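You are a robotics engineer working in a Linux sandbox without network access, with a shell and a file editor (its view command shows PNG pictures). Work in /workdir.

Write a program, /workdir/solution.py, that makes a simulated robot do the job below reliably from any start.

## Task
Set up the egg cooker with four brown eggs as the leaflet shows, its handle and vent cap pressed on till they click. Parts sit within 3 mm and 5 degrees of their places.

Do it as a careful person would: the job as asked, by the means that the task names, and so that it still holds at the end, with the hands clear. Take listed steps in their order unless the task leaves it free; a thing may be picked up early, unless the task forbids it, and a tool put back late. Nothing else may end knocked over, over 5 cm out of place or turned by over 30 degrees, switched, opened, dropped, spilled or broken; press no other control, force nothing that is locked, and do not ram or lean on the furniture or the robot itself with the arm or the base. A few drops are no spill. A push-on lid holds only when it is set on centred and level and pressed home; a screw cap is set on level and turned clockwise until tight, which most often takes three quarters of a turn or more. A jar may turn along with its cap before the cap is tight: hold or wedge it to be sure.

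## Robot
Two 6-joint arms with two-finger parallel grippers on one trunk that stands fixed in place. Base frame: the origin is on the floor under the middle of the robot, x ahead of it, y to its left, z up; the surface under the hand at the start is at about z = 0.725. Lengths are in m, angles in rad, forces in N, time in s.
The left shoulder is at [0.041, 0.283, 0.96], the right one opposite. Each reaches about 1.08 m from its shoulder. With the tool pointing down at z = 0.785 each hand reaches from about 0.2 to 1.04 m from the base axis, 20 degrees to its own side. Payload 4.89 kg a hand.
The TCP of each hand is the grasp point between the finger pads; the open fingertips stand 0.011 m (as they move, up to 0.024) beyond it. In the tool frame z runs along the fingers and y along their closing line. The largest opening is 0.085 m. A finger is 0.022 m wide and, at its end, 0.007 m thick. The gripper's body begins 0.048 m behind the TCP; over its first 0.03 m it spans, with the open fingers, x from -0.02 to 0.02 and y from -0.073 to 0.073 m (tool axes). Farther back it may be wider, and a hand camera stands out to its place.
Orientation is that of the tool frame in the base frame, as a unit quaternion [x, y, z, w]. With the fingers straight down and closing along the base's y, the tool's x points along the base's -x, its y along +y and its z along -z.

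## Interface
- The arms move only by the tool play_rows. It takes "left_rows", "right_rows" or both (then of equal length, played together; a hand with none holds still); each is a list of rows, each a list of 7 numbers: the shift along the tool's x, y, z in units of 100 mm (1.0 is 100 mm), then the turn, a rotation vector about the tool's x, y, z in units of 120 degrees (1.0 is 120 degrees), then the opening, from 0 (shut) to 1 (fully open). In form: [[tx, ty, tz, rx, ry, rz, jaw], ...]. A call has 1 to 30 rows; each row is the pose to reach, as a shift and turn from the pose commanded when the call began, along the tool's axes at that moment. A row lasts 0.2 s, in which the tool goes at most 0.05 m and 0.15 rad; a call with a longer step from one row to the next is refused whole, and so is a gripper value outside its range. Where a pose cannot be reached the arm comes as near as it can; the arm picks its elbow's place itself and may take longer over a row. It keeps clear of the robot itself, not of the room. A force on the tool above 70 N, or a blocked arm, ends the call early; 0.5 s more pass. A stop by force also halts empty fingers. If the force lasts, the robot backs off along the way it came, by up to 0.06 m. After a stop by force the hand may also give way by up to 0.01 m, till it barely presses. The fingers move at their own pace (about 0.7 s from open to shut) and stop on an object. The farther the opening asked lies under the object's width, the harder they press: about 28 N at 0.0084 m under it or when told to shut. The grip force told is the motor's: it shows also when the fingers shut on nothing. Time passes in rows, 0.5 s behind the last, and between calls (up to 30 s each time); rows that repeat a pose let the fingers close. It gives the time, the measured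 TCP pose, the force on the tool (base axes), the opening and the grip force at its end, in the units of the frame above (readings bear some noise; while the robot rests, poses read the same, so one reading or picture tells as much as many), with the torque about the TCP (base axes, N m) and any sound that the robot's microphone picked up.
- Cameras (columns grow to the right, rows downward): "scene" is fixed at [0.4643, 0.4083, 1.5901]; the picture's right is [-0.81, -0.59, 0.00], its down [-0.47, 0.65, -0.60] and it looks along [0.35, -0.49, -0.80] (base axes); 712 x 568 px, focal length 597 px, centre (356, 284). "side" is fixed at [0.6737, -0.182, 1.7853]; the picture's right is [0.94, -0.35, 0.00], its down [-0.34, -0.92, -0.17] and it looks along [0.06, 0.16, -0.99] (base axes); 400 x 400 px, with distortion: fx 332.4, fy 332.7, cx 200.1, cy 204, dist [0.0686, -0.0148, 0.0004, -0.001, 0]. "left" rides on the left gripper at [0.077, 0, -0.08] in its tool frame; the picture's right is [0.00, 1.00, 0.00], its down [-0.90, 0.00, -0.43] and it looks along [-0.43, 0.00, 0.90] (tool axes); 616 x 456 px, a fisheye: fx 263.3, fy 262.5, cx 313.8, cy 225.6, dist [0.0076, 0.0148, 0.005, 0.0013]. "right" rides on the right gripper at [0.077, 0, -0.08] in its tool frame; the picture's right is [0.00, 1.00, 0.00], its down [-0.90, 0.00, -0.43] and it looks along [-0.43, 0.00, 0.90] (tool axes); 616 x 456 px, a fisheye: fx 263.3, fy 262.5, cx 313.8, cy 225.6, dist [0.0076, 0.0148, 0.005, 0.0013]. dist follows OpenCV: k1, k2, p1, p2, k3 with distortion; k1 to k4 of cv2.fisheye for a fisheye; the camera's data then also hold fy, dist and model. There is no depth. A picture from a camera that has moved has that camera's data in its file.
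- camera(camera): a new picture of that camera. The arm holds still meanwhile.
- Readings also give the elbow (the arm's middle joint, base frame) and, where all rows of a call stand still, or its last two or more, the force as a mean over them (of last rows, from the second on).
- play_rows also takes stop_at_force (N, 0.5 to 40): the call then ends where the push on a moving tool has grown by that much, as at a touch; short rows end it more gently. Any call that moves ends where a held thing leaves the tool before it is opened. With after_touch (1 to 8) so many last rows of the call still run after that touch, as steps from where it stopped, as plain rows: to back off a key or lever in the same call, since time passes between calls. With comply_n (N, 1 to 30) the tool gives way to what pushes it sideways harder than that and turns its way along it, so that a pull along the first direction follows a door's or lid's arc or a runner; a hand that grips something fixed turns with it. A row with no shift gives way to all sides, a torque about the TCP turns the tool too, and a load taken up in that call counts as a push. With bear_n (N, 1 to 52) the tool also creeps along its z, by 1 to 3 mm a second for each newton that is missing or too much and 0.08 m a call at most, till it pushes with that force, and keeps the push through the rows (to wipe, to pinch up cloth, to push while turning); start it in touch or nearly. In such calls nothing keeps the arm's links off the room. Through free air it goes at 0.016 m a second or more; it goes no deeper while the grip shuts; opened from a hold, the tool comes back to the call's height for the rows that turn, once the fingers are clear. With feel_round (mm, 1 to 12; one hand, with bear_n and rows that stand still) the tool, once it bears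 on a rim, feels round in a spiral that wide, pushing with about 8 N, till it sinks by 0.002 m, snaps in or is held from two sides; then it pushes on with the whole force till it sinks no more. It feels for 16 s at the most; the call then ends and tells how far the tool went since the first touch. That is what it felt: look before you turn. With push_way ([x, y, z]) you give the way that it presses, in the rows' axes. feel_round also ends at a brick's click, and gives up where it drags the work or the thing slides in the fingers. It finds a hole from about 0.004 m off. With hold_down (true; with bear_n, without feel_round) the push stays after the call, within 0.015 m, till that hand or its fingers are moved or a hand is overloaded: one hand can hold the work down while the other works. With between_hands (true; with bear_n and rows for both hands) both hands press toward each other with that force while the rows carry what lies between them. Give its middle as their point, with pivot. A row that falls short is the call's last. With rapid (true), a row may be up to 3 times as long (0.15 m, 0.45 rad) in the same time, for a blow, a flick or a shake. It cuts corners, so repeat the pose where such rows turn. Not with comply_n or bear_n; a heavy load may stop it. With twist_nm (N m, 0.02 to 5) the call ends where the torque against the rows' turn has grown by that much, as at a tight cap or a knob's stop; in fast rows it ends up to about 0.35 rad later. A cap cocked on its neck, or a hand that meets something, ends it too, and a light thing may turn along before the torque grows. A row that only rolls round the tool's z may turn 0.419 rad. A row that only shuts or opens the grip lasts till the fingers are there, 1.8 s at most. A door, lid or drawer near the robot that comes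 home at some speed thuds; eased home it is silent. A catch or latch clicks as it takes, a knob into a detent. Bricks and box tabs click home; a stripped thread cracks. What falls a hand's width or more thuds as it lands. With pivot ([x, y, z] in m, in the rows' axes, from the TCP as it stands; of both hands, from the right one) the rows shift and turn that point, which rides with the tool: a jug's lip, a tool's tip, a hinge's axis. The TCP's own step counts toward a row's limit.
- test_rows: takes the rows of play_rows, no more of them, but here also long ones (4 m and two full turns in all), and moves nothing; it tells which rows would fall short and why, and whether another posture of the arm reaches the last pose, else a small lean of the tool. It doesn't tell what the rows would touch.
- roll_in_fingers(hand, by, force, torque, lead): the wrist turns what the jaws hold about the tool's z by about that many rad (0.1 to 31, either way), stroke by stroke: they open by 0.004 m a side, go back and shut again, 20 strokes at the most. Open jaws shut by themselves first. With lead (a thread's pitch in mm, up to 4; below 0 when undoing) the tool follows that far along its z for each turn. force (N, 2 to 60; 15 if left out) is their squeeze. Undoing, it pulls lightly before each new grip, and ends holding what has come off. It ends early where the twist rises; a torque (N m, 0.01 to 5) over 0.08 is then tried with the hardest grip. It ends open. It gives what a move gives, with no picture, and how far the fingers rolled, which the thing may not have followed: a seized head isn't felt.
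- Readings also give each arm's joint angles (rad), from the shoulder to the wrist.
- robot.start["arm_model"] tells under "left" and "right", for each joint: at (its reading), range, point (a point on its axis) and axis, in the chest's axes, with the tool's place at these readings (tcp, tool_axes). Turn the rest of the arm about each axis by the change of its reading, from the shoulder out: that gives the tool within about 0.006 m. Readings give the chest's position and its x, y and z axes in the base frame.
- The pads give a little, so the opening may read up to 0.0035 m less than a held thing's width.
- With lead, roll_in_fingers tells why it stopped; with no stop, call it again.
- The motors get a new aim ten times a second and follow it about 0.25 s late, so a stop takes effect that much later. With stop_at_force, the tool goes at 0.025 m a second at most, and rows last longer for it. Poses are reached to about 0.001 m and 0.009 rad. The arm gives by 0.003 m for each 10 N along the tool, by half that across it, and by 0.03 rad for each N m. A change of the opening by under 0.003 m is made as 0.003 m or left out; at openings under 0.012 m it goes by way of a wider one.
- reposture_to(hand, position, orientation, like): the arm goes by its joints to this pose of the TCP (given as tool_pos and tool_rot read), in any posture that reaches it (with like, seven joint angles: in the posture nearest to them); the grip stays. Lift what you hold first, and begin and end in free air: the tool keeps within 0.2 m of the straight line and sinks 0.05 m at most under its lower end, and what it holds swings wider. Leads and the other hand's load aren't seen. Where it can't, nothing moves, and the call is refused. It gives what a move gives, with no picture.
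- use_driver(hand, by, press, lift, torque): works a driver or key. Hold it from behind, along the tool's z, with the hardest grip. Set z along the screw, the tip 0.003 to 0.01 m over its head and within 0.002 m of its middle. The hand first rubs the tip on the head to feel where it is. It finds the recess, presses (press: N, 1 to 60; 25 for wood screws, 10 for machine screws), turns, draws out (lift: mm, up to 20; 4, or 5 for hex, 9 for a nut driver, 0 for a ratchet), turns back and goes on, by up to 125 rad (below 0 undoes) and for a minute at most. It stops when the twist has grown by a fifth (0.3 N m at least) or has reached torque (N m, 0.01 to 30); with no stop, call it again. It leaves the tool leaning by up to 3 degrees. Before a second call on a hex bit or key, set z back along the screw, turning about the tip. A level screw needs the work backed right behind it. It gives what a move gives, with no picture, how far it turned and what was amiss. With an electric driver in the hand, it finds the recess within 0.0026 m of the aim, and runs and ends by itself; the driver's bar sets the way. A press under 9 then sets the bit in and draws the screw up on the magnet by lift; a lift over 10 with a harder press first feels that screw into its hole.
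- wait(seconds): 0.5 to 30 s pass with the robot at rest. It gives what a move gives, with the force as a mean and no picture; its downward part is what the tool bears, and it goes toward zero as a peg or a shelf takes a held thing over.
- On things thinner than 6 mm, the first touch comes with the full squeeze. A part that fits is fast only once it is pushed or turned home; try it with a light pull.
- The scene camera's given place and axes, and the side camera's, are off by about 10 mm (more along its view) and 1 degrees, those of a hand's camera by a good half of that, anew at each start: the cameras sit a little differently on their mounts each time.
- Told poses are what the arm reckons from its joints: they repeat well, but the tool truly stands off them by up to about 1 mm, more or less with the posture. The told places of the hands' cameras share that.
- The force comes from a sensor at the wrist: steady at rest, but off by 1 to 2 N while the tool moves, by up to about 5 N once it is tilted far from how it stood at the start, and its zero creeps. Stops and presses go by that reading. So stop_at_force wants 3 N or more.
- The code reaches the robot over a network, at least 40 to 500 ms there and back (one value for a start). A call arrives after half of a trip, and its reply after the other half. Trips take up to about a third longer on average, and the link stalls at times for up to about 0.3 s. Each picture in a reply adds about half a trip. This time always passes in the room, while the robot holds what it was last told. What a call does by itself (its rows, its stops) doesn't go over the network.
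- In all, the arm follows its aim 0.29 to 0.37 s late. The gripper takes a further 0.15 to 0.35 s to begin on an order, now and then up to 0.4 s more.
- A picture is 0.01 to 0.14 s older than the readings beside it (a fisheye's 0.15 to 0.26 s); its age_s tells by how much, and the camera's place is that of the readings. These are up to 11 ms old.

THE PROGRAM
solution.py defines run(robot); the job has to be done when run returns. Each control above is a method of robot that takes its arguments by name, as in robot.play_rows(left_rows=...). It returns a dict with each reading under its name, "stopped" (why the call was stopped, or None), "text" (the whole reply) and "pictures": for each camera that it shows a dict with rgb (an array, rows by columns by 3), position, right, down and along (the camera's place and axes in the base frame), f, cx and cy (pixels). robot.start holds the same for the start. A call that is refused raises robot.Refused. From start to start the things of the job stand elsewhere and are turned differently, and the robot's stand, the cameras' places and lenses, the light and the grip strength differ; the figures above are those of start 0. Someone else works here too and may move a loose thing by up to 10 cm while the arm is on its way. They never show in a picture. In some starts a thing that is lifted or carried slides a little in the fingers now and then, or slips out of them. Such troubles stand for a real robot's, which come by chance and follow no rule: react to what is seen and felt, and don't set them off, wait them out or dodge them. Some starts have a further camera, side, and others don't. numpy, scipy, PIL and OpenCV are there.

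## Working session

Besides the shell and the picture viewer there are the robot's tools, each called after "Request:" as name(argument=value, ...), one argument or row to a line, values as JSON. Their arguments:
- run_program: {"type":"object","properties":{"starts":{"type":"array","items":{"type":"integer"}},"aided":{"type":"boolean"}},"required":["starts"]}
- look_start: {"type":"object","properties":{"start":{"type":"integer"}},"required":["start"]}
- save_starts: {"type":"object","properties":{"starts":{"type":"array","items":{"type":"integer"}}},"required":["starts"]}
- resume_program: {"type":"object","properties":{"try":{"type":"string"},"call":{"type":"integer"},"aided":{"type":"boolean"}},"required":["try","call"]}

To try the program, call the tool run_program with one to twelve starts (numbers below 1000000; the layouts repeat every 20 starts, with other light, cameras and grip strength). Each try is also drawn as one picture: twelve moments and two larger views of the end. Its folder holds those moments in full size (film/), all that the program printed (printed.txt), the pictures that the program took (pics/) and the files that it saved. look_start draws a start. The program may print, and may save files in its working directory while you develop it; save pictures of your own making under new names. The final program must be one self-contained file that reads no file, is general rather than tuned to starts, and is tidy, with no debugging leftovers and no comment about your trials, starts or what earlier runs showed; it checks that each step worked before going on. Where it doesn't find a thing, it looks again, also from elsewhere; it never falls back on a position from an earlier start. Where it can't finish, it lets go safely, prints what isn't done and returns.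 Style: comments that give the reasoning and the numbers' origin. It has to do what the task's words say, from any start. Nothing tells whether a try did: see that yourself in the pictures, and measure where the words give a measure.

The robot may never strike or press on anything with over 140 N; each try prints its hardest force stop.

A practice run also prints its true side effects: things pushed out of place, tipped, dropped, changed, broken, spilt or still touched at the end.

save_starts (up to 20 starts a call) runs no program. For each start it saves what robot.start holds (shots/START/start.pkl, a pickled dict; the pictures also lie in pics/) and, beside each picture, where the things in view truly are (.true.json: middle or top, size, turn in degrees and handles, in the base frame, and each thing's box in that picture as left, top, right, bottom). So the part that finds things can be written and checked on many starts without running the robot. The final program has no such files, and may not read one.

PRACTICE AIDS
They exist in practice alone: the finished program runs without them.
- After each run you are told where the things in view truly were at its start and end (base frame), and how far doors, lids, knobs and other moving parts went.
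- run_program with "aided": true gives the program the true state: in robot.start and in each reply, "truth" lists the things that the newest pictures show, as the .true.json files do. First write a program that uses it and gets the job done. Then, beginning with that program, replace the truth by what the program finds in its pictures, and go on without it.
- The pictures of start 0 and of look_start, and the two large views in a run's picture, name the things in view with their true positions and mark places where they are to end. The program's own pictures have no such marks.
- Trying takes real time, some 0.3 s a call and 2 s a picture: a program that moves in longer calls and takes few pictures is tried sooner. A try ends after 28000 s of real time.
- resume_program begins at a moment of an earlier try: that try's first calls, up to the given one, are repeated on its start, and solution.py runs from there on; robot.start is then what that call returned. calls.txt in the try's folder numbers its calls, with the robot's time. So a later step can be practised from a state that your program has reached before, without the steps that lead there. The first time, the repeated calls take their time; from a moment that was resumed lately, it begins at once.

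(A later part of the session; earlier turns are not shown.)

```bash
cd /workdir && sed -n 1,400p src/d_job.py
```

```text
# ---------------------------------------------------------------- the parts

TABLE = 0.725  # from the task's text
BOARD = TABLE + 8 * MM  # the prep boards' top
RACK_SEAT, LID_SEAT = 50 * MM, 56 * MM  # the base's two ledges, over its foot
HANDLE_SEAT, EGG_SEAT = 14 * MM, 5.4 * MM  # the feet of handle and egg, over the rack's foot
CAP_SEAT = 98 * MM  # the cap's foot, over the lid's foot
CUP_RING = 44.5 * MM  # the cups lie on this circle, midway between the rows of dots
EGG_PIVOT = 21 * MM  # an egg rocks in its conical cup about this point of its axis
PATCH = (0.19, 0.22)  # half the size of the patch of table that is searched in one picture
TOPPLED = 30 * DEG  # a part that leans more than this has fallen over

# Priors for the fits: deviations of three shifts and three turns.
STANDING = np.array([3 * MM, 3 * MM, 0.3 * MM, 1e-4, 1e-4, 1e-4])
ANY_HEIGHT = np.array([3 * MM, 3 * MM, 5 * MM, 1e-4, 1e-4, 1e-4])
LEANING = np.array([3 * MM, 3 * MM, 3 * MM, 6 * DEG, 6 * DEG, 1e-4])
LYING = np.array([4 * MM, 4 * MM, 8 * MM, 12 * DEG, 12 * DEG, 12 * DEG])
IN_CUP = np.array([0.5 * MM, 0.5 * MM, 0.8 * MM, 8 * DEG, 8 * DEG, 1e-4])
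IN_FINGERS = np.array([3 * MM, 0.6 * MM, 3 * MM, 1 * DEG, 5 * DEG, 1e-4])  # in tool axes: the pads fix y and the roll
ANY_YAW = np.array([0, 0, 0, 0, 0, 10 * DEG])
AROUND = np.array([0, 60, -60, 120, -120]) * DEG  # directions to choose from, the handiest first
LEANING_ROOM = 0.04  # a leaning hand's camera hangs up to this much lower than its load
SLIDES = ((0, 0), (0, -1), (0, 1), (1, 0), (-1, 0), (0, -2), (0, 2))  # where to try a lost fit again, in 5 mm (x, z)

# Where a part is tried in turn if it meets the rim: the fits have 1 to 1.5 mm of play, so the tries lie 1.4 mm apart.
PROBES = [[np.zeros(3)], [np.zeros(3)] + [1.4 * MM * heading(k * 60 * DEG) for k in (0, 3, 1, 4, 2, 5)],
          [2.7 * MM * heading(k * 30 * DEG) for k in (0, 6, 3, 9, 1, 7, 4, 10, 2, 8, 5, 11)], [np.zeros(3)]]


@dataclass
class Grasp:
    tool: Pose
    middle: float  # the height over the part's foot that comes between the pads
    width: float
    opening: float


@dataclass(eq=False)
class Part:
    """How a part is recognised and handled."""
    shape: Shape
    rests: float  # z of its foot where it is laid out
    grip: float  # the TCP's height over the foot, with the fingertips 2 to 3 mm clear of what is below
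    middle: float  # the height over its foot at which the pads hold it
    width: float
    opening: float
    entry: float  # at this height over its seat it is still clear of the rim that takes it
    caught: float  # a touch higher than this over its seat is on that rim
    score: float  # least value of scan; clutter mostly stays below it
    support: float = 0.0  # least support of an outline fit, likewise
    shift_error: float = 0.0  # a fit of the part in the fingers can be off by this much
    lean_error: float = 2 * DEG
    squeeze: float = 0.085  # the fingers are told to shut this much under its width
    falls: tuple = ()  # the tilts, in degrees, at which it comes to rest when it has fallen over

    @property
    def name(self):
        return self.shape.name

    def resting(self, point, tilt, towards=0.0):
        """Its pose on a board with its middle over point, when its top leans by tilt towards an azimuth."""
        R = turn(tilt * heading(towards + np.pi / 2))
        pose = Pose([*point[:2], 0] - self.middle * R[:, 2], R)
        return pose.shifted(((BOARD if tilt else self.rests) + self.shape.extent(pose, -UP).max()) * UP)

    def fallen(self, point, tilt, ways):
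        """Its poses when it has fallen over there to one of its tilts, in so many directions."""
        return [self.resting(point, tilt * DEG, 2 * np.pi * k / ways) for k in range(1 if tilt == 180 else ways)]

    def grasp(self, pose, R):
        """How it is taken with the tool turned by R."""
        if pose.tilt < TOPPLED:
            return Grasp(Pose(pose.at(self.grip - 0.012) - 0.012 * R[:, 2], R), self.middle, self.width, self.opening)
        shape, middle, width, closing = self.shape, self.middle, self.width, R[:, 1]
        if abs(pose.axis @ closing) > 0.4:  # by its ends
            middle, width = shape.height / 2, shape.extent(pose, closing).max() + shape.extent(pose, -closing).max()
        # The pads' last 22 mm square goes round the middle, but its lower corner stays 2 mm over the underside there.
        underside = -shape.extent(pose, -UP)[np.abs(shape.levels - middle) < 0.011].max()
        pads = pose.at(middle)
        pads[2] = max(pads[2], underside + 0.011 * (abs(R[2, 0]) + abs(R[2, 2])) + 0.002)
        return Grasp(Pose(pads - (finger_reach(width) - 0.011) * R[:, 2], R), middle, width, width + 0.014)


RACK_PART = Part(RACK, BOARD, grip=0.031, middle=0.012, width=0.018, opening=0.026, entry=0.018, caught=0.003,
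                 score=0.35)
HANDLE_PART = Part(HANDLE, BOARD + 0.002, grip=0.074, middle=0.06, width=0.019, opening=0.04, entry=0.015,
                   caught=0.006, score=0.36, support=0.55, shift_error=0.0015, falls=(87,))
# An egg is squeezed by 4 mm only: about half the gripper's force.
EGG_PART = Part(EGG, BOARD + 0.0053, grip=0.044, middle=0.035, width=0.0415, opening=0.056, entry=0.014, caught=0.003,
                score=0.4, support=0.62, shift_error=0.0016, lean_error=7 * DEG, squeeze=0.0045, falls=(84,))
LID_PART = Part(LID, BOARD, grip=0.116, middle=0.094, width=0.0248, opening=0.05, entry=0.013, caught=0.0045,
                score=0.3, support=0.58, shift_error=0.0018)
CAP_PART = Part(CAP, BOARD, grip=0.0335, middle=0.015, width=0.032, opening=0.05, entry=0.014, caught=0.004,
                score=0.4, support=0.4, falls=(44, 90, 180))


def see(part, views, guess, spread, axes=np.eye(3), others=()):
    """A part's pose near guess, or None if the pictures don't show it there."""
    if part is RACK_PART:
        return fit_dots(views[-1], match_dots(views[-1], guess, 0.015, 5), spread + ANY_YAW)
    fit = fit_outline(views, part.shape, guess, spread, part.middle, others, axes)
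    if part is LID_PART:  # the wall's two faces are easily mistaken for each other, so nearby places are tried too
        nudges = 0.7 * np.r_[(axes * spread[:3]).T, -(axes * spread[:3]).T]
        fit = max([fit] + [fit_outline(views, LID, fit.pose.shifted(nudge), spread, part.middle, others, axes, (1.5, 1))
                           for nudge in nudges], key=lambda trial: trial.support)
    if fit.support < part.support or fit.seen < 0.35:
        return None
    if part is CAP_PART:  # its vents place it best; where they don't show, the outline has to be a clear one
        by_vents = fit_dots(views[-1], match_vents(views[-1], fit.pose), spread + ANY_YAW)
        return by_vents or (fit.pose if fit.support > 0.65 else None)
    return fit.pose


def see_standing(part, views, guess):
    """The fit of a part that stands, perhaps leaning a little, within 15 mm of guess; or None."""
    for rough, _ in scan(views[-1], part.shape, guess, (0.015, 0.015), 2):
        pose = see(part, views[-1:], rough, ANY_HEIGHT)
        pose = pose and see(part, views, pose, LEANING)
        if pose and pose.tilt < part.lean_error:
            pose = see(part, views, Pose(pose.at(part.middle) - part.middle * UP), ANY_HEIGHT)
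        # Upside down the cap has much the same outline, but shows no vents.
        if pose and (part is not CAP_PART or match_vents(views[-1], pose)):
            return replace(fit_outline(views, part.shape, pose, STANDING, windows=(1,)), pose=pose)
    return None


def see_fallen(part, views, point):
    """The best fit of a part that has fallen over within 45 mm of point, or None."""
    fits = []
    for tilt in part.falls:
        hits = [scan(views[1], part.shape, guess, (0.045, 0.045), 1)[0] for guess in part.fallen(point, tilt, 24)]
        best = np.argsort([-score for _, score in hits])[:3]
        for k in np.union1d(best, (best + 12) % len(hits)):  # the two ends look much alike, so both ways are tried
            pose = fit_outline(views[1:2], part.shape, hits[k][0], LYING / 2, part.middle, windows=(5, 3)).pose
            fits.append(fit_outline(views, part.shape, pose, LYING, part.middle, windows=(6, 4, 2, 1.2, 1)))
    fits = [fit for fit in fits if fit.support > 0.55 and fit.seen > 0.35 and fit.pose.tilt > TOPPLED]
    return max(fits, key=lambda fit: fit.closeness, default=None)


def clearest_spot(view, middle):
    """The spot within 0.1 m of middle whose surroundings, 0.1 m across, show the fewest edges."""
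    ticks = np.arange(-0.15, 0.15, 2 * MM)
    grid = np.stack([*np.meshgrid(ticks, ticks), np.zeros((len(ticks),) * 2)], -1) + [*middle[:2], BOARD]
    flat = cv2.GaussianBlur(sample(view.log, view.project(grid)), (0, 0), 1)
    edges = np.where(view.sees(grid), np.sum(np.square(np.gradient(flat, axis=(0, 1))), (0, 3)), 0.01)
    edges = ndimage.uniform_filter(edges, 50)[25:-25, 25:-25]
    return grid[25:-25, 25:-25].reshape(-1, 3)[np.argmin(edges)]


def button_azimuth(view, base):
    """Where round the base's wall its green button is, or None. The wall is unrolled from the picture."""
    azimuths = bearing(view.camera.p - base.p) + np.arange(-60, 60.1, 0.5) * DEG
    wall = np.array([[base.p + 84 * MM * heading(a) + h * UP for a in azimuths] for h in np.arange(10, 31) * MM])
    green = greenness(sample(view.log, view.project(wall)))
    green = np.clip(green - np.median(green) - 0.08, 0, None) * view.sees(wall)
    column = green.sum(0)
    # The button is 16 mm wide: 11 degrees, or 22 columns.
    middle = int(np.argmax(ndimage.uniform_filter1d(column, 22)))
    near = slice(max(middle - 16, 0), middle + 17)
    if np.count_nonzero(green[:, near]) < 80 or not view.sees(wall[10, near]).all():
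        return None
    return float(np.average(azimuths[near], weights=np.count_nonzero(green[:, near], 0)))


# ---------------------------------------------------------------- the job

class Job:
    def __init__(self, robot):
        self.left, self.right = Hand(robot, 'left'), Hand(robot, 'right')
        self.seen = {}  # where each part was last seen in this run
        self.base = self.rack = self.lid = None  # the cooker as last seen
        self.button = None  # (azimuth, where the base stood when it was read)
        self.handle_in, self.filled = False, []
        self.misses = 0  # failed tries at taking a fallen part
        self.top = BOARD + LID.height  # of the tallest thing in the working area

    # ------------------------------------------------------------ getting about

    def go(self, hand, point, R, opening=None):
        """Takes an empty hand to a pose: up, across at a height clear of everything, and down under guard."""
        level = self.top + 0.036  # fingertips reach 24 mm beyond the TCP
        point = np.array(point, float)
        if apart(point, hand.aim.p) > 0.02:
            hand.rise(level)
            if hand.aim.axis[2] > -0.9:  # a leaning hand's camera may hang lower than its fingers
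                hand.move(R=pointing_down(hand.yaw))
            if point[2] < level:
                hand.move([*point[:2], level], R, opening)
        if point[2] >= level:
            hand.move(point, R, opening)
        elif hand.move(point, R, opening, step=0.01, guard=5):
            hand.move(hand.aim.p + 0.03 * UP)
            raise Setback('the hand touched something on its way down')

    def clearance(self, tool, opening):
        """The least distance of a hand in that pose from the tall things that are known, and of its body from the boards."""
        lid = self.lid or self.seen.get('lid')
        things = [(BASE, self.base)] + self.clutter() + [(LID, lid)] * (lid is not None)
        middles, radii = hand_spheres(tool, opening)
        distances = [shape.distance(pose, middles) for shape, pose in things]
        return np.min(distances + [np.where(radii > 0.014, middles[:, 2] - BOARD, 1)] - radii)

    def look_from(self, hand, point, yaw=0.0, opening=None):
        self.go(hand, hand.within_reach(point), pointing_down(yaw), opening)
        return hand.look()

    def park(self, hand):
        """Back over the table's near edge, on the hand's own side, where the other arm has room."""
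        point = hand.shoulder * [1, 0.8, 0] + [0.5, 0, TABLE + 0.25]
        if apart(point, hand.aim.p) > 0.02 or hand.aim.p[2] < point[2] - 0.02:
            self.go(hand, point, pointing_down())

    def take_turn(self, hand):
        self.park(self.right if hand is self.left else self.left)
        return hand

    def lookouts(self, hand, last):
        """Pictures to search in: from over the last sighting, then from all over the hand's half of the table."""
        if last is not None:
            yield self.look_from(hand, [*last.p[:2], TABLE + 0.2], 0, hand.FULL_OPENING)
        side = np.sign(hand.shoulder[1])
        for x, y, yaw in ((0.8, 0.22, 0), (0.8, 0.03, 0), (0.7, 0.35, -1.2), (0.68, 0.1, 1.2), (0.85, 0.38, 0)):
            yield self.look_from(hand, [x, side * y, TABLE + 0.23], side * yaw, hand.FULL_OPENING)

    @staticmethod
    def under(view):
        """The middle of the patch of table that a picture shows well."""
        return view.camera.p - 0.06 * view.tool.R[:, 0]

    def candidates(self, view, shape, height, least, count=4):
        """Likely places of a part that stands upright at that height."""
        hits = scan(view, shape, Pose([*self.under(view)[:2], height]), PATCH, count)
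        return [pose for pose, score in hits if score > least]

    def fallen_candidates(self, view, part):
        """Likely poses of a part that has fallen over, no two at the same place."""
        guesses = [guess for tilt in part.falls for guess in part.fallen(self.under(view), tilt, 16)]
        hits = [hit for guess in guesses for hit in scan(view, part.shape, guess, PATCH, 6)]
        poses = []
        for pose, score in sorted(hits, key=lambda hit: -hit[1]):
            if score > part.score and all(apart(pose.at(part.middle), p.at(part.middle)) > 0.03 for p in poses):
                poses.append(pose)
        return poses

    # ------------------------------------------------------------ finding things

    def calibrate(self, hand, rack):
        """Finds how the hand's camera really sits (it is off by up to 15 mm), using the rack's dots."""
        views = [self.look_from(hand, rack.p + height * UP, yaw, hand.FULL_OPENING)
                 for yaw, height in ((0.9, 0.115), (-0.9, 0.1), (0, 0.085))]
        result = calibrate(views, hand.told_mount, rack)
        if result is None:
            raise Setback("the camera's views of the rack don't agree")
        hand.mount, hand.calibrated = result[0], True
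        return result[1]

    def find_rack(self, hand):
        for view in self.lookouts(hand, self.seen.get('rack')):
            for guess in self.candidates(view, RACK, BOARD, RACK_PART.score, 2):
                close = self.look_from(hand, guess.p + 0.115 * UP)
                match = match_dots(close, guess, 0.1, 9)
                if match is None:
                    continue
                self.seen['rack'] = match[0]
                rack = fit_dots(close, match, LEANING * 2 + ANY_YAW) if hand.calibrated else self.calibrate(hand, match[0])
                if rack is not None:
                    self.seen['rack'] = rack
                    return rack
        raise Unfinished("the rack can't be found")

    def inspect(self, hand, part, guess):
        """A close look from several sides at a part thought to be near guess. Its pose, or None."""
        point, opening = guess.at(part.middle), part.opening + 0.02
        upright = guess if guess.tilt < TOPPLED else part.resting(point, 0)

        def look(yaw):
            tool = Pose(upright.p + (part.grip + 0.05) * UP, pointing_down(yaw))
            while self.clearance(tool, opening) < 0.005:
                tool = tool.shifted(0.01 * UP)
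            return self.look_from(hand, tool.p, yaw, opening)

        aside = 0.8 * np.sign(hand.shoulder[1])
        views = [look(aside), look(0)]
        fits = [see_standing(part, views, upright)]
        if part.falls and (fits[0] is None or fits[0].support < 0.75):
            fits.append(see_fallen(part, views + [look(-aside)], point))
        best = max(filter(None, fits), key=lambda fit: fit.closeness, default=None)
        return best and best.pose

    def find(self, hand, part):
        """The pose of a part that is outside the cooker. The second search takes in parts that have fallen over."""
        for thorough in (False, True):
            for view in self.lookouts(hand, self.seen.get(part.name)):
                guesses = list(filter(self.is_loose, self.candidates(view, part.shape, part.rests, part.score, 8)))[:4]
                if thorough:
                    guesses = list(filter(self.is_loose, self.fallen_candidates(view, part)))[:2] + guesses
                for guess in guesses:
                    pose = self.inspect(hand, part, guess)
                    # A fallen egg waits till last: then the tray is empty, and its cup faces the robot.
                    if pose and self.is_loose(pose) and (thorough or part is not EGG_PART or pose.tilt < TOPPLED):
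                        self.seen[part.name] = pose
                        return pose
        raise Unfinished(f"the {part.name} can't be found")

    def is_loose(self, pose):
        return apart(pose.at(0.015), self.base.p) > BASE.radius

    def clutter(self, near=None):
        """What stands in the cooker and can hide an egg; with near, also the cup that an egg there would stand in."""
        things = [(EGG, Pose(self.cup(k)[0])) for k in self.filled]
        if self.handle_in:
            things.append((HANDLE, Pose(self.rack.at(HANDLE_SEAT))))
            things += [(CUP, Pose(self.cup(k)[0])) for k in range(4) if near and apart(near.p, self.cup(k)[0]) < 0.015]
        return things

    def see_base(self, view, shape=BASE_RIM, others=(), search=False):
        """Updates the base's place from a picture. False if it isn't in view where expected (or, searching, at all)."""
        # Before its calibration a camera is off by up to 15 mm, in height too.
        spread, windows = (STANDING, (5, 3, 2, 1.2, 1)) if view.calibrated else (ANY_HEIGHT * 3, (14, 9, 5, 3, 2, 1))
        for guess in self.candidates(view, shape, TABLE, 0.2, 3) if search else [self.base]:
            fit = fit_outline([view], shape, guess, spread, others=others, windows=windows)
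            if fit.support > 0.6 and fit.seen > 0.35:
                self.base = Pose([*fit.pose.p[:2], TABLE])
                return True
        return False

    def find_base(self, hand, shape):
        if self.base and self.see_base(self.look_from(hand, self.base.p + 0.16 * UP, 0, hand.FULL_OPENING), shape):
            return
        for view in self.lookouts(hand, self.base):
            for guess in self.candidates(view, shape, TABLE, 0.3, 2):
                if self.see_base(self.look_from(hand, guess.p + 0.16 * UP), shape, search=True):
                    return
        raise Unfinished("the cooker's base can't be found")

    def read_button(self, hand):
        """The direction of the base's front, which the leaflet shows in line with a row of the rack's dots."""
        if self.button and apart(self.button[1].p, self.base.p) < 2.5 * MM:
            return self.button[0]
        for yaw in (0, 55 * DEG, -55 * DEG):
            # The button stands out from the wall, so it reads true only from straight in front.
            for _ in range(3):
                view = self.look_from(hand, self.base.p - 0.12 * heading(yaw) + 0.15 * UP, yaw, hand.FULL_OPENING)
                azimuth = button_azimuth(view, self.base) if self.see_base(view) else None
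                if azimuth is None:
                    break
                if abs(wrap(azimuth + np.pi - yaw)) < 4 * DEG:
                    self.button = azimuth, self.base
                    return azimuth
                yaw = wrap(azimuth + np.pi)
        raise Setback("the base's button isn't to be seen")

    def see_rack(self, view, reach=0.015):
        """Updates the pose of the rack in the base from a picture. False if too few of its dots show."""
        guess = self.rack or self.base.shifted(RACK_SEAT * UP)
        level = Pose([*guess.p[:2], TABLE + RACK_SEAT], turn(UP * guess.yaw))
        match = match_dots(view, level, reach, 5 if reach < 0.02 else 8)
        # With few dots in sight, height and tilt can't be told from the place, so they are taken as known.
        many = match is not None and len(match[1]) >= 10
        rack = fit_dots(view, match, (LEANING if many else STANDING) + ANY_YAW)
        if rack is None:
            return False
        if apart(rack.p, self.base.p) > 4 * MM:
            self.base = Pose([*rack.p[:2], TABLE])
        self.rack = rack
        return True

    def find_cooker(self, hand):
        """Looks down on the base with the rack in it. False if the rack isn't there."""
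        for attempt in range(2):
            view = self.look_from(hand, [*self.base.p[:2], max(TABLE + 0.17, self.top + 0.036)], 0, hand.FULL_OPENING)
            if self.see_rack(view) and self.see_base(view):
                return True
            if attempt == 0:
                self.find_base(hand, BASE_RIM)
        return False

    # ------------------------------------------------------------ picking up and setting down

    def take(self, hand, part, lift):
        """Finds a loose part and lifts it to z = lift, held so that the hand can stand it upright."""
        for _ in range(4):
            pose = self.find(hand, part)
            if pose.tilt < TOPPLED:
                return self.pick(hand, part, pose, 0, lift)
            print(f'The {part.name} has fallen over.')
            self.find_cooker(hand)
            spot = self.survey(hand)
            self.pick_fallen(hand, part, pose, lift + LEANING_ROOM)
            if -TOPPLED < hand.load.lean < 62 * DEG:  # leaning farther, the wrist would meet the table
                return hand.move(R=pointing_down(hand.yaw / 2))
            self.lay_down(hand, spot)
        raise Setback(f"the {part.name} can't be stood upright")

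    def survey(self, hand):
        """Looks over the hand's side of the table. Notes where the lid stands, and gives a free spot."""
        middle = hand.shoulder * [1, 0.7, 0] + [0.7, 0, TABLE + 0.27]
        view = self.look_from(hand, middle + [0.03, 0, 0], 0, hand.FULL_OPENING)
```

```bash
cd /workdir && sed -n 400,800p src/d_job.py
```

```text
        view = self.look_from(hand, middle + [0.03, 0, 0], 0, hand.FULL_OPENING)
        for lid in filter(self.is_loose, self.candidates(view, LID, BOARD, LID_PART.score, 1)):
            self.seen['lid'] = lid
        return clearest_spot(view, middle)

    def pick(self, hand, part, pose, yaw, lift):
        """Takes a standing part, last seen at pose, and lifts its foot to z = lift."""
        axis = pose.axis if pose.tilt > 1.2 * DEG else UP
        for lean in np.arange(0, 25, 8) * DEG:  # leaning the fingers outward gains reach
            R = swing(UP, axis) @ pointing_down(yaw, lean)
            if hand.can_reach(Pose([*pose.p[:2], lift + part.grip], R)):
                break
        else:
            raise Unfinished(f'the {part.name} is out of reach')
        self.close_in(hand, part, pose, R)
        hand.move(hand.aim.p + 0.02 * axis, step=0.005)  # straight out of its holder first
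        self.lift(hand, lift)

    def pick_fallen(self, hand, part, pose, lift):
        """Takes a fallen part across its axis, with the hand leaning towards its top as far as there is room.

        Close to a wall there is room for the fingers only along that wall, however the part lies.
        """
        ways = [bearing(pose.axis)] if pose.tilt < 160 * DEG else AROUND
        turns = [pointing_down(way, -lean * DEG) for lean in (45, 30, 15, 0) for way in ways]
        turns += [pointing_down(ways[0] + skew * DEG) for skew in (180, 90, -90, 45, -45, 135, -135)]
        grasps = sorted((part.grasp(pose, R) for R in turns),
                        key=lambda grasp: -min(self.clearance(grasp.tool, grasp.opening), 0.002))
        self.misses += 1  # a grasp that has failed goes to the back of the row
        for grasp in np.roll(grasps, 1 - self.misses):
            if hand.can_reach(Pose([*grasp.tool.p[:2], lift + 0.03], grasp.tool.R), grasp.tool):
                self.close_in(hand, part, pose, grasp.tool.R)
                self.misses = 0
                return self.lift(hand, lift)
        raise Unfinished(f'the {part.name} is out of reach')

    def lay_down(self, hand, spot):
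        """Lays a fallen part on a free spot, as near upright as it will lie, and turned so that it is easy to take."""
        part, held = hand.load.part, hand.load.held
        for tilt, yaw in product([*np.radians(part.falls), hand.load.home.tilt], AROUND):
            axis = pointing_down(yaw) @ held.axis
            pose = part.resting(spot, tilt, bearing(axis))
            R = swing(axis, pose.axis) @ pointing_down(yaw)
            tools = Pose(pose.p - R @ held.p, R), part.grasp(pose, pointing_down(bearing(axis), -45 * DEG)).tool
            if all(self.clearance(tool, part.opening) > 0.001
                   and hand.can_reach(Pose([*tool.p[:2], hand.aim.p[2]], tool.R), tool) for tool in tools):
                break
        else:
            raise Setback(f'there is no room to turn the {part.name}')
        place = tools[0].p
        hand.move([*place[:2], hand.aim.p[2]], R, step=0.03)
        if hand.move(place + 0.012 * UP, step=0.01, guard=4) or not hand.move(place - 0.014 * UP, step=0.002, guard=3.5):
            raise Setback(f"the {part.name} didn't come down on the table")
        self.seen[part.name] = hand.carried
        self.release(hand, 0.04)

    def close_in(self, hand, part, pose, R):
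        """Brings the open fingers round a part and grips it."""
        standing, grasp = pose.tilt < TOPPLED, part.grasp(pose, R)
        self.go(hand, grasp.tool.at(-0.036), R, grasp.opening)
        # The part may be moved at any time, so it is checked from just before it and again with the fingers round it.
        for first in (True, False):
            again = see(part, [hand.look()], pose, STANDING + (not standing) * ANY_YAW / 5, others=self.clutter(pose))
            if again is None or apart(again.p, pose.p) > 5 * MM:
                raise Setback(f'the {part.name} is no longer where it was seen')
            pose = self.seen[part.name] = again
            point = part.grasp(pose, R).tool.p
            if (first or apart(point, hand.tool.p) > 1.5 * MM) and hand.move(point, step=0.005, guard=4):
                # Beside a fallen part a fingertip may well meet the ground or a board's edge just short of the goal.
                if standing or np.linalg.norm(point - hand.tool.p) > 6 * MM:
                    raise Setback(f'a finger touched something beside the {part.name}')
                hand.move(hand.aim.p + 2 * MM * UP)
                break
        self.grip(hand, part, pose)

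    @staticmethod
    def grip(hand, part, pose):
        grasp = part.grasp(pose, hand.aim.R)
        hand.set_fingers(max(grasp.width - part.squeeze, 0))
        if abs(hand.gap - grasp.width) > 2.8 * MM:
            raise Setback(f'the fingers shut at {hand.gap / MM:.0f} mm, which is not the width of the {part.name}')
        held = hand.tool.inverse() @ pose
        held = held.shifted([0, -held.at(grasp.middle)[1], 0])  # the fingers centre what they shut on
        hand.load, hand.clicked = Load(part, held, hand.gap, hand.tool @ held), False

    @staticmethod
    def lift(hand, height):
        hand.rise(height + hand.tool.p[2] - hand.carried.p[2], step=0.012)

    def check_hold(self, hand):
        """Takes a picture, and updates from it the pose of the held part, which may have slid. Gives the picture.

        A change within the error of the fit is ignored: the place where the part was gripped is known better.
        """
        view, part, others = hand.look(), hand.load.part, self.clutter()
        guess = view.tool @ hand.load.held
        if part is RACK_PART:
            pose = see(part, [view], guess, LEANING)
        else:
            starts = (guess.shifted(view.tool.R @ [x, 0, z] * 5 * MM) for x, z in SLIDES)
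            pose = next(filter(None, (see(part, [view], at, IN_FINGERS, view.tool.R, others) for at in starts)), None)
            if pose and np.arccos(min(pose.axis @ guess.axis, 1)) < part.lean_error:
                slid = guess.shifted(pose.at(part.middle) - guess.at(part.middle))
                pose = see(part, [view], slid, IN_FINGERS * [1, 1, 1, 0.01, 0.01, 1], view.tool.R, others) or slid
                if np.linalg.norm(pose.p - guess.p) < part.shift_error:
                    pose = None
        if pose:
            hand.load.held = view.tool.inverse() @ pose
        return view

    def set_down(self, hand, target, refresh):
        """Carries the held part to its place and lowers it till it touches there.

        target() gives the place of its foot and the tool's yaw; refresh(view) updates what that rests on and is
        False if the picture doesn't show it.
        """
        part, carry = hand.load.part, hand.carried.p[2]
        blind = hand.load.lean > 20 * DEG  # a leaning hand may not see the place; it has been looked at just before

        def over(height):
            place, yaw = target()
            R = pointing_down(yaw)
            R = swing(R @ hand.load.held.axis, UP) @ R
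            return np.r_[place[:2], height] - R @ hand.load.held.p, R

        def goes_in(offset):
            """A light touch, so that nothing is dragged along. True if the part gets down to its seat."""
            point, R = over(seat + part.entry - 3 * MM)
            hand.rise(point[2])
            hand.move(point + offset, R)
            touched = hand.move(over(seat - 5 * MM)[0] + offset, step=0.002, guard=3.5)
            self.check_hold(hand)
            return (touched or hand.clicked) and hand.carried.p[2] < seat + part.caught

        for offsets in PROBES:
            for _ in range(4):
                aimed = over(carry)
                hand.move(*aimed, step=0.03)
                if not refresh(self.check_hold(hand)) and not blind:
                    self.search_while_holding(hand)
                elif apart(over(carry)[0], aimed[0]) < 0.01:
                    break
            else:
                raise Setback(f"the {part.name}'s place isn't to be seen")
            before, seat = target()[0], target()[0][2]
            if apart(over(carry)[0], hand.aim.p) > 2 * MM:
                hand.move(*over(carry))
            if not hand.move(*over(seat + part.entry), step=0.01, guard=4):
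                refresh(self.check_hold(hand))  # from this close the load may hide its place: then the last look counts
                if apart(target()[0], before) < 3 * MM and any(map(goes_in, offsets)):
                    return
            if hand.clicked:  # it is fast, so it must not be lifted
                return
            self.lift(hand, carry)
        raise Setback(f"the {part.name} doesn't go into its place")

    def search_while_holding(self, hand):
        """Looks for a base that was moved, from places where the load doesn't hide it."""
        side, shape = np.sign(hand.shoulder[1]), hand.load.part.shape
        for shift in ([0, 0, 0], [0.02, 0.14 * side, 0], [-0.1, 0.05 * side, 0]):
            if any(shift):
                hand.move(hand.within_reach(np.r_[(self.base.p + shift)[:2], hand.aim.p[2]]), step=0.03)
            view, old = hand.look(), self.base
            if self.see_base(view, others=[(shape, hand.carried)] * (shape is not LID), search=True):
                self.rack = self.rack and self.rack.shifted(self.base.p - old.p)
                return

    def press_home(self, hand, seat):
        """Presses straight down, harder each time, till the click is heard. Push fits take 6 to 30 N."""
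        for force in (14, 22, 30, 36):
            if not hand.clicked:
                hand.press(force)
        if not hand.clicked:
            self.check_hold(hand)
            if hand.carried.p[2] > seat + hand.load.part.caught:
                raise Setback(f"the {hand.load.part.name} didn't click")
            print(f'No click was heard, but the {hand.load.part.name} is down on its seat.')

    @staticmethod
    def release(hand, clearance):
        part = hand.load.part
        hand.let_go(hand.load.gap + min(part.opening - part.width, 0.012))
        hand.move(hand.aim.p - clearance * hand.aim.R[:, 2], step=0.015)

    def free_hand(self, hand):
        """After a setback: sets down what the hand still holds where it was taken from, opens, and lifts clear."""
        if hand.load and not hand.clicked:
            home = hand.load.home @ hand.load.held.inverse()
            try:
                self.lift(hand, self.top + 0.006 + LEANING_ROOM * (hand.load.home.tilt > TOPPLED))
                hand.move([*home.p[:2], hand.aim.p[2]], home.R, step=0.03)
                hand.move(home.p - 0.005 * UP, step=0.005, guard=4)
            except Setback:
                pass
        hand.let_go(max(hand.opening, hand.gap + 0.01))
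        hand.rise(self.top + 0.036, step=0.015)

    # ------------------------------------------------------------ the leaflet's steps

    def draw_base_in(self):
        """Slides the base towards the robot, no farther than it takes for the left hand to reach the farthest cup."""
        reach = 0.905 - CUP_RING - 5 * MM  # fingers down, an arm reaches 0.905 m at the height eggs are carried
        shoulder = self.left.shoulder
        for _ in range(4):
            self.find_base(self.take_turn(self.left), BASE)
            if apart(self.base.p, shoulder) < reach + 8 * MM:
                return
            x, y = self.base.p[:2]
            goal = shoulder[0] + np.sqrt(max(reach ** 2 - (y - shoulder[1]) ** 2, 0.3))
            # Shut fingers go inside, 8 mm over the heating plate, and meet the near wall 62 mm from the middle.
            inside = np.array([x - 0.035, y, TABLE + 0.072])
            hand = self.left if apart(inside, shoulder) < 0.905 else self.take_turn(self.right)
            self.go(hand, inside, pointing_down(), 0)
            hand.move([goal - 0.062, y, inside[2]], step=0.005, guard=15)
            hand.move(hand.aim.p + [0.015, 0, 0.005])
            self.base = Pose([hand.aim.p[0] + 0.047, y, TABLE])
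        raise Setback("the base doesn't come within reach")

    def rack_errors(self, hand):
        """How far the rack in the base is off: sideways, in height, in tilt and in turn."""
        front = self.read_button(hand)
        return (apart(self.rack.p, self.base.p), abs(self.rack.p[2] - TABLE - RACK_SEAT), self.rack.tilt,
                abs(wrap(self.rack.yaw - front, np.pi / 2)))

    def put_rack(self, attempt):
        hand = self.take_turn(self.left)
        # About half of what the task allows at first, so that the eggs have room too; later, what it allows.
        limits = (1.8 * MM, 1.5 * MM, 1.5 * DEG, 2.2 * DEG) if attempt < 3 else (2.7 * MM, 2 * MM, 2 * DEG, 4.5 * DEG)
        if self.rack and self.find_cooker(hand):
            if np.all(np.array(self.rack_errors(hand)) < limits):
                return
            rack, lift = self.rack, TABLE + RACK_SEAT + RACK_PART.entry + 0.004
        else:
            self.rack = None
            rack, lift = self.find_rack(hand), TABLE + 0.082  # 11 mm over the eggs in their tray
            self.draw_base_in()
        front = self.read_button(hand)

        def target():
            if apart(self.base.p, hand.shoulder) > 0.9:
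                raise Setback('the base has been moved out of reach')
            return self.base.at(RACK_SEAT), wrap(front - (Pose(UP, pointing_down()) @ hand.load.held).yaw, np.pi / 2)

        def refresh(view):
            self.rack = hand.carried
            return self.see_base(view, others=[(RACK, hand.carried)])

        # The fingers close along a row of dots: only there is room for them between the cups.
        self.pick(hand, RACK_PART, rack, wrap(rack.yaw, np.pi / 2), lift)
        self.set_down(hand, target, refresh)
        self.rack = hand.carried
        self.release(hand, 0.04)
        if not self.find_cooker(hand):
            raise Setback("the rack isn't in the base")
        if np.any(np.array(self.rack_errors(hand)) > limits):
            raise Setback('the rack is off its place')

    def centre_rack(self, hand):
        """Slides the rack to the middle of its play in the base, by the handle that the hand holds in it."""
        for _ in range(3):
            view = hand.look()
            if not (self.see_rack(view) and self.see_base(view)) or not 0.9 * MM < apart(self.rack.p, self.base.p):
                return
            hand.move(hand.aim.p + (self.base.p - self.rack.p) * [1, 1, 0])

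    def put_handle(self, attempt):
        hand = self.take_turn(self.right)
        if not hand.calibrated:
            if attempt:
                self.find_base(hand, BASE_RIM)
            view = self.look_from(hand, self.base.p + 0.17 * UP, 0, hand.FULL_OPENING)
            match = match_dots(view, Pose(self.base.at(RACK_SEAT), self.rack.R), 0.12, 9)
            if match is None:
                raise Setback("the rack isn't to be seen")
            self.rack = self.calibrate(hand, match[0])
            self.base = Pose([*self.rack.p[:2], TABLE])
        self.take(hand, HANDLE_PART, self.top + 0.006)
        self.set_down(hand, lambda: (self.rack.at(HANDLE_SEAT), 0), lambda view: self.see_rack(view, 0.03))
        self.centre_rack(hand)
        self.press_home(hand, TABLE + RACK_SEAT + HANDLE_SEAT)
        self.handle_in, self.top = True, TABLE + RACK_SEAT + HANDLE_SEAT + HANDLE.height
        self.release(hand, 0.04)

    def cup(self, k):
        """Foot of the egg in cup k, and the tool's yaw there: the fingers close round the rack, clear of the handle."""
        azimuth = wrap(self.rack.yaw, np.pi / 2) + (-45, 45, -135, 135)[k] * DEG
        return self.rack.p + CUP_RING * heading(azimuth) + EGG_SEAT * UP, wrap(azimuth, np.pi)

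    def see_egg(self, hand, k):
        """The pose of the egg in cup k, from three slanting views that show its lean; None if there is no egg."""
        views, places = [], []
        for yaw in (-80 * DEG, 0, 80 * DEG)[::1 if hand.yaw < 0 else -1]:
            point = [*(self.cup(k)[0] - 0.035 * heading(yaw))[:2], self.top + 0.036]
            views.append(self.look_from(hand, point, yaw, hand.FULL_OPENING))
            self.see_rack(views[-1])
            places.append(self.cup(k)[0])
        upright = Pose(np.mean(places, 0))  # 1 mm of error in the cup's place would read as 4 degrees of lean
        fit = fit_outline(views, EGG, upright, IN_CUP, EGG_PIVOT, self.clutter(upright), windows=(8, 5, 3, 2, 1.2, 1))
        return fit.pose if fit.support > 0.6 else None

    def put_egg(self, attempt, k):
        hand = self.take_turn(self.left)
        if (k == 0 or attempt) and not self.find_cooker(hand):
            raise Setback("the rack isn't to be seen")
        egg = self.see_egg(hand, k) if attempt else None
        if egg is None:
            self.take(hand, EGG_PART, self.top + 0.006)
        elif egg.tilt > 3.5 * DEG:
            self.pick(hand, EGG_PART, egg, self.cup(k)[1], self.cup(k)[0][2] + 0.03)
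        if hand.load:
            self.set_down(hand, lambda: self.cup(k), self.see_rack)
            self.release(hand, 0.05)
            egg = self.see_egg(hand, k)
            if egg is None or egg.tilt > 3.5 * DEG:
                raise Setback("the egg doesn't stand upright in its cup")
        self.filled.append(k)

    def true_up_rack(self, attempt):
        """Setting the eggs down may have nudged the rack to the edge of its play."""
        hand = self.take_turn(self.right)
        if not self.find_cooker(hand):
            raise Setback("the rack isn't to be seen")
        if apart(self.rack.p, self.base.p) > 1.9 * MM:
            handle = Pose(self.rack.at(HANDLE_SEAT))
            self.go(hand, handle.at(HANDLE_PART.grip + 0.005), pointing_down(self.cup(0)[1] + 45 * DEG), 0.03)
            self.grip(hand, HANDLE_PART, handle)
            self.centre_rack(hand)
            self.release(hand, 0.04)

    def lid_is_down(self, hand):
        """Touches the lid's neck with shut fingers: a lid caught on the rim stands 4 mm or more too high."""
        level = TABLE + LID_SEAT + LID.height + finger_reach(0)
        self.go(hand, [*self.lid.p[:2], level + 0.012], pointing_down(), 0)
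        touched = hand.move([*self.lid.p[:2], level - 0.005], step=0.002, guard=3.5)
        error = hand.tool.p[2] - level
        hand.rise(level + 0.015)
        if not touched:
            raise Setback("the lid isn't on the base")
        return error < 2 * MM

    def put_lid(self, attempt):
        hand = self.take_turn(self.right)
        lid = self.lid and self.inspect(hand, LID_PART, self.lid)
        lid = lid or self.find(hand, LID_PART)
        self.pick(hand, LID_PART, lid, 0, TABLE + RACK_SEAT + HANDLE_SEAT + HANDLE.height + 0.008)
        self.set_down(hand, lambda: (self.base.at(LID_SEAT), 0), self.see_base)
        self.lid, self.top = hand.carried, TABLE + LID_SEAT + LID.height
        self.release(hand, 0.03)
        if not self.lid_is_down(hand):
            raise Setback('the lid is caught on the rim')

    def put_cap(self, attempt):
        hand = self.take_turn(self.right)
        # The lid has about 1 mm of play in the base; the fingers' last place on its neck tells which way it lies.
        offset = (self.lid.p - self.base.p) * [1, 1, 0]
        neck = unit(offset) * min(np.linalg.norm(offset) / 2, MM) + (LID_SEAT + CAP_SEAT) * UP
        self.take(hand, CAP_PART, self.top + 0.012)
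        self.set_down(hand, lambda: (self.base.p + neck, 0), lambda view: self.see_base(view, others=[(CAP, hand.carried)]))
        self.press_home(hand, TABLE + LID_SEAT + CAP_SEAT)
        self.top = TABLE + LID_SEAT + CAP_SEAT + CAP.height
        self.release(hand, 0.04)
        view = self.look_from(hand, [*self.base.p[:2], self.top + 0.05])
        self.see_base(view)
        cap = see(CAP_PART, [view], Pose(self.base.p + neck), LEANING)
        if cap is None or np.linalg.norm(cap.p - self.base.at(LID_SEAT + CAP_SEAT)) > 3 * MM:
            raise Unfinished("the cap clicked, but doesn't look to be in its place")

    def run(self):
        steps = [('rack into the base', self.left, self.put_rack), ('handle into the rack', self.right, self.put_handle)]
        steps += [(f'egg {k + 1} into its cup', self.left, lambda attempt, k=k: self.put_egg(attempt, k)) for k in range(4)]
        steps += [('rack centred', self.right, self.true_up_rack)]
        steps += [('lid onto the base', self.right, self.put_lid), ('vent cap onto the lid', self.right, self.put_cap)]
        try:
            while steps:
                name, hand, step = steps[0]
                for attempt in range(8):
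                    try:
                        step(attempt)
                        break
                    except Setback as setback:
                        print(f'{name}: {setback}')
                        self.free_hand(hand)
                else:
                    raise Unfinished('too many setbacks')
                steps.pop(0)
            print('The egg cooker is set up.')
        except Unfinished as reason:
            print(f'Stopped: {reason}. Not done: ' + ', '.join(step[0] for step in steps))
            self.free_hand(steps[0][1])
        for hand in (self.left, self.right):
            self.park(hand)


def run(robot):
    Job(robot).run()
```

```bash
cd /workdir && cat zdev.py zdrop.py rep.sh rr.sh ed.py dev.py vw.py eggerr.py
```

```text
# ======== development shim: logs only; the truth is never used for control
import pickle as _pk, traceback as _tb, time as _tm
_T=open('trace.txt','w'); _LOG=[]; _S={'truth':None,'t':0}
_N={'egg':'brown egg','base':'egg cooker base','handle':'rack handle','cap':'steam vent cap','lid':'dome lid','rack':'egg rack'}
def _P(*a): print(f"{_S['t']:6.1f}",*a,file=_T); _T.flush()
def _f(v,n=1): return '['+' '.join(f'{x:.{n}f}' for x in np.ravel(v))+']'
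def _ps(p): return 'None' if p is None else f'{_f(p.p*1e3)} lean{_f(p.axis[:2]/DEG)} yaw {p.yaw/DEG:.1f}' if p.tilt<0.3 else f'{_f(p.p*1e3)} tilt {p.tilt/DEG:.1f} to {bearing(p.axis)/DEG:.1f}'
def _tr(name,p):
    if not _S['truth'] or p is None: return ''
    T=[t for t in _S['truth'] if t['name']==_N[name]]
    if not T: return ''
    t=min(T,key=lambda t:np.linalg.norm(np.array(t['centre'])-p.p)); h={'egg':57.2,'base':64,'handle':68,'cap':24,'lid':106,'rack':24}[name]*MM/2
    return f"| err{_f((p.at(h)-t['centre'])*1e3)} ttilt {t['tilt']} tyaw {t['yaw']+90:.0f}"
_print=print
def print(*a,**k):
    if 'file' not in k: _P('PRINT',*a)
    _print(*a,**k)
class _Rob:
    def __init__(s,r): s.r=r; s.start=r.start; s.Refused=r.Refused; s.n=0
    def __getattr__(s,n):
        def f(**k):
            rep=getattr(s.r,n)(**k); s.n+=1
            if rep.get('truth'): _S['truth']=rep['truth']
            _S['t']=rep.get('time',_S['t']); _S['n']=s.n; _S['text']=rep['text']
            return rep
        return f
def _wrap(o,n,after,before=None):
    f=o[n] if isinstance(o,dict) else o.__dict__[n]; st=isinstance(f,staticmethod); f=f.__func__ if st else f
    def g(*a,**k):
        if before: before(*a,**k)
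        try: r=f(*a,**k)
        except Setback:
            if n=='play': after('SLIP',*a,**k)
            raise
        after(r,*a,**k); return r
    if isinstance(o,dict): o[n]=g
    else: setattr(o,n,staticmethod(g) if st else g)
def _look(v,h):
    v.n=len(_LOG); _LOG.append(dict(tag=_S.get('tag',''),side=h.side,pic=v.picture,p=v.tool.p,R=v.tool.R,mount=(h.mount.p,h.mount.R),truth=_S['truth'],gap=h.gap)); _P(f'  look #{v.n} call {_S["n"]}',h.side,_f(v.tool.p*1e3),f'yaw {h.yaw/DEG:.0f}')
_wrap(Hand,'look',_look)
def _pl(h,rows,**o): _S['aim']=h.aim@Pose(np.array(rows[-1][:3])*0.1)
def _play(r,h,rows,**o):
    x=[l[:110] for l in _S['text'].split('\n') if l.startswith('heard') or 'feel' in l or 'felt' in l or 'out of reach' in l]
    _P('    play',h.side[0],len(rows),_f(h.tool.p*1e3),'e',_f((h.tool.p-_S['aim'].p)*1e3),'F',_f(h.force),f'gap {h.gap*1e3:.1f}',o or '',r if r=='SLIP' else 'STOP' if r else '',x or '')
_wrap(Hand,'play',_play,_pl)
G=globals()
_wrap(G,'fit_outline',lambda r,v,s,g,*a,**k:_S.get('quiet') or _P('    fit',s.name,[w.n for w in v],f'sup {r.support:.2f} seen {r.seen:.2f}',_ps(r.pose),_tr(s.name,r.pose)))
def _q(*a,**k): _S['quiet']=True
def _sf(r,part,v,p): _S['quiet']=False; _P('  FALLEN',part.name,[w.n for w in v],r and (f'sup {r.support:.2f} close {r.closeness:.2f} '+_ps(r.pose)+_tr(part.name,r.pose)))
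_wrap(G,'see_fallen',_sf,_q)
def _fc(r,j,v,part): _S['quiet']=False; _P('  FCAND',v.n,*[_f(p.at(part.middle)[:2]*1e3,0) for p in r[:5]])
_wrap(Job,'fallen_candidates',_fc,_q)
_wrap(G,'clearest_spot',lambda r,v,m:_P('  SPOT',v.n,_f(r*1e3,0)))
_wrap(Hand,'can_reach',lambda r,h,*g:r or _P('    noreach',_f(g[-1].p*1e3,0),f'yaw {tool_yaw(g[-1].R)/DEG:.0f} lean {180-g[-1].tilt/DEG:.0f}'))
_wrap(Job,'close_in',lambda r,j,h,part,pose,R:_P('  GRIPPED',part.name,f'lean {h.load.lean/DEG:.0f}'),lambda j,h,part,pose,R:_P('  CLOSE_IN',part.name,f'yaw {tool_yaw(R)/DEG:.0f} lean {180-Pose(UP,R).tilt/DEG:.0f}',f'clear {j.clearance(part.grasp(pose,R).tool,part.grasp(pose,R).opening)*1e3:.0f}'))
_wrap(G,'fit_dots',lambda r,v,m,s:_P('    dots',v.n,m and len(m[1]),_ps(r),_tr('rack' if m and m[1][0,2]<0.01 else 'cap',r)))
_wrap(G,'scan',lambda r,v,s,*a:_S.get('quiet') or _P('    scan',s.name,v.n,*[f'{_f(p.p[:2]*1e3,0)}{c:.2f}' for p,c in r[:5]]))
_wrap(G,'calibrate',lambda r,v,m,k:_P('  calib',r and (_f((r[0].p-m.p)*1e3),_ps(r[1]),_tr('rack',r[1]))))
_wrap(G,'button_azimuth',lambda r,v,b:_P('  button',r and f'{wrap(r-np.pi)/DEG:.1f}',_tr('base',b)))
_wrap(Job,'check_hold',lambda r,j,h:_P('  HOLD',h.load.part.name,_ps(h.load.held),_tr(h.load.part.name,h.carried)))
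_wrap(Job,'see_egg',lambda r,j,h,k:_P('  EGG',k,r and f'tilt {r.tilt/DEG:.1f}',_tr('egg',r)))
_wrap(Job,'lid_is_down',lambda r,j,h:_P('  LID',r))
_wrap(Job,'rack_errors',lambda r,j,h:_P('  RACKERR',_f(np.array(r)/[MM,MM,DEG,DEG])))
def _st(n):
    def b(j,*a): _S['tag']=n; _P('STEP',n,a,'call',_S.get('n'))
    return b
for _n in ('put_rack','put_handle','put_egg','true_up_rack','put_lid','put_cap'): _wrap(Job,_n,lambda *a:None,_st(_n))
_run=run
def run(robot):
    try: _run(_Rob(robot))
    except Exception: _P('CRASH',_tb.format_exc()); _print(_tb.format_exc()[-600:])
    finally:
        _P('END cpu',round(_tm.process_time()),'calls',_S.get('n'))
        for e in _LOG: e['pic']=dict(e['pic'],rgb=cv2.imencode('.png',e['pic']['rgb'])[1] if _KEEP else None)
        _pk.dump(_LOG,open('log.pkl','wb'))
_KEEP=False

# ======== experiment: let a part fall on purpose, to try the ways back
_sd=Job.set_down; _done=set()
def _sd2(j,h,target,refresh):
    n=h.load.part.name
    g=np.random.default_rng(int(abs(j.left.robot.start['left_tool_pos'][0]*1e4+j.left.robot.start['right_tool_pos'][1]*1e5))+len(n)+7*ord(n[0]))
    if n in _DROP and n not in _done and (n!='egg' or len(j.filled)>=int(g.integers(0,4))):
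        _done.add(n); p=h.aim.p; way=(j.base.p-p)*[1,1,0]; L=np.linalg.norm(way)
        q=p+unit(way)*g.uniform(0.25,1)*(L-0.13)+[g.uniform(-0.01,0.03),0,0]
        if n=='egg': q[2]-=0.03
        h.move(q,pointing_down(g.uniform(-1.5,1.5),g.uniform(-0.5,0.5)),step=0.03); _P('DROP',n,_f(q*1e3,0))
        h.let_go(h.load.part.opening); h.move(R=pointing_down())
        raise Setback('dropped on purpose')
    return _sd(j,h,target,refresh)
Job.set_down=_sd2
_DROP=('handle','egg','cap')
#!/bin/bash
# rep.sh run-glob pattern
for r in runs/$1*; do echo "== ${r#runs/}"; grep -E "$2" $r/trace.txt | sed -E 's/ +/ /g; s/lean\[-?0.0 -?0.0\] //' | cut -c1-${3:-130}; done
#!/bin/bash
# rr.sh run from-regex to-regex [max]
sed -n "/$2/,/$3/p" runs/$1/trace.txt | grep -E 'FALLEN .*sup|CLOSE_IN|GRIPPED|STOP|PRINT|SPOT|FCAND|SLIP|noreach|EGG|bear_n' | grep -v 'fallen over' | sed -E 's/ +/ /g; s/\{.*\}//; s/ tyaw.*//; s/ close [0-9.]+ \[[^]]*\]//' | cut -c1-120 | head -${4:-60}
def sub(f,a,b):
    s=open('src/'+f).read(); assert s.count(a)==1,(f,s.count(a),a[:70]); open('src/'+f,'w').write(s.replace(a,b))
def between(f,a,z,b):
    s=open('src/'+f).read(); assert s.count(a)==1,(f,s.count(a),a[:70]); i=s.index(a); j=s.index(z,i+len(a)); open('src/'+f,'w').write(s[:i]+b+s[j:])
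import glob,pickle,os,time,sys
for f in sorted(glob.glob('src/[a-e]_*.py')): exec(compile(open(f).read(),f,'exec'))
from mont import mont
def save(a,b):
    if isinstance(b,str): a,b=b,a
    cv2.imwrite(a,b[:,:,::-1])
np.set_printoptions(precision=2,suppress=True,linewidth=200)
c,s=np.cos(np.radians(25.7)),np.sin(np.radians(25.7))
NOM=Pose([0.077,0,-0.08],np.array([[0,1,0],[-c,0,-s],[-s,0,c]]).T)
def mkview(e,mount):
    v=View(e['pic'],Pose(e['p'],camera_axes(e['pic'])@NOM.R.T),mount,e['gap']); v.e=e; return v
def tr(e,name,near=None):
    T=[t for t in e['truth'] if t['name']==name]
    if not T: return None
    near=e['p'] if near is None else near
    return min(T,key=lambda t:np.linalg.norm(np.array(t['centre'])-near))
def tpose(t):
    return Pose([*t['centre'][:2],(t['foot_top_z'][0]+t['centre'][2]-t['size'][2]/2)/2],turn(UP*np.radians(t['yaw']+90)))
def loadrun(run,verbose=False):
    L=pickle.load(open(run+'/log.pkl','rb')); f=run+'/cal.pkl'
    if os.path.exists(f) and not verbose: M={k:Pose(*v) for k,v in pickle.load(open(f,'rb')).items()}
    else:
        M={}
        for side in ('left','right'):
            E=[e for e in L if e['tag']=='egg rack' and e['side']==side and e['p'][2]<0.9][:3]
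            if len(E)<3: continue
            t=tpose(tr(E[0],'egg rack')); t.p[2]=0.733 if side=='left' else 0.775
            t0=time.time(); V=[mkview(e,NOM) for e in E]; r=calibrate(V,NOM,t)
            if r is None: print(run,side,'FAILED',[m and len(m[1]) for m in [match_dots(v,t,0.04,8) for v in V]]); continue
            M[side]=r[0]
            if verbose:
                V=[mkview(e,r[0]) for e in E]
                P=[fit_dots(v,match_dots(v,r[1],0.02,7),np.array([.01,.01,.01,.1,.1,.1])) for v in V]
                print(run[5:],side,(r[0].p-NOM.p)*1e3,Rotation.from_matrix(r[0].R@NOM.R.T).as_rotvec()/DEG,'rack',(r[1].p-t.p)*1e3,round((r[1].yaw-t.yaw)/DEG,1),'views',np.abs([(p.p-r[1].p)*1e3 for p in P]).max(0),round(max(p.tilt for p in P)/DEG,2),round(time.time()-t0,1))
        pickle.dump({k:(v.p,v.R) for k,v in M.items()},open(f,'wb'))
    return [mkview(e,M[e['side']]) for e in L if e['side'] in M]
RUNS=sorted(glob.glob('runs/00[89]*'))
import re
from PIL import Image
def loadnew(run):
    L=pickle.load(open(run+'/log.pkl','rb')); V=[]
    F=sorted([f for f in glob.glob(run+'/pics/*.png') if '/000_' not in f],key=lambda f:int(os.path.basename(f).split('_')[0]))
    assert len(F)==len(L),(len(F),len(L))
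    class Lazy:
        def __len__(s): return len(L)
        def __getitem__(s,i):
            e=L[i]; f=F[i]
            v=View(dict(e['pic'],rgb=np.array(Image.open(f).convert('RGB'))),Pose(e['p'],e['R']),Pose(*e['mount']),e['gap']); v.e=e; v.n=i; return v
    z=Lazy(); z.L=L; return z
# vw.py run:i,j,k ... : montage of a run's pictures
exec(open('dev.py').read())
ims=[]
for a in sys.argv[1:]:
    r,ids=a.split(':'); V=loadnew('runs/'+r)
    for i in ids.split(','):
        im=V[int(i)].picture['rgb'].copy(); im=cv2.resize(im[:,40:-40],None,fx=0.75,fy=0.75,interpolation=cv2.INTER_AREA); cv2.putText(im,r[4:]+' '+i,(5,15),0,0.5,(255,255,0)); ims.append(im)
save('v/a.png',mont(ims,min(len(ims),3)))
import glob,re,sys,numpy as np
E=[]
for r in sorted(glob.glob('runs/'+sys.argv[1]+'*')):
    x=[(float(m.group(1)),int(m.group(2))) for m in re.finditer(r'EGG \d tilt ([\d.]+) \|.*ttilt (\d+)',open(r+'/trace.txt').read())]
    print(r[5:],x)
```

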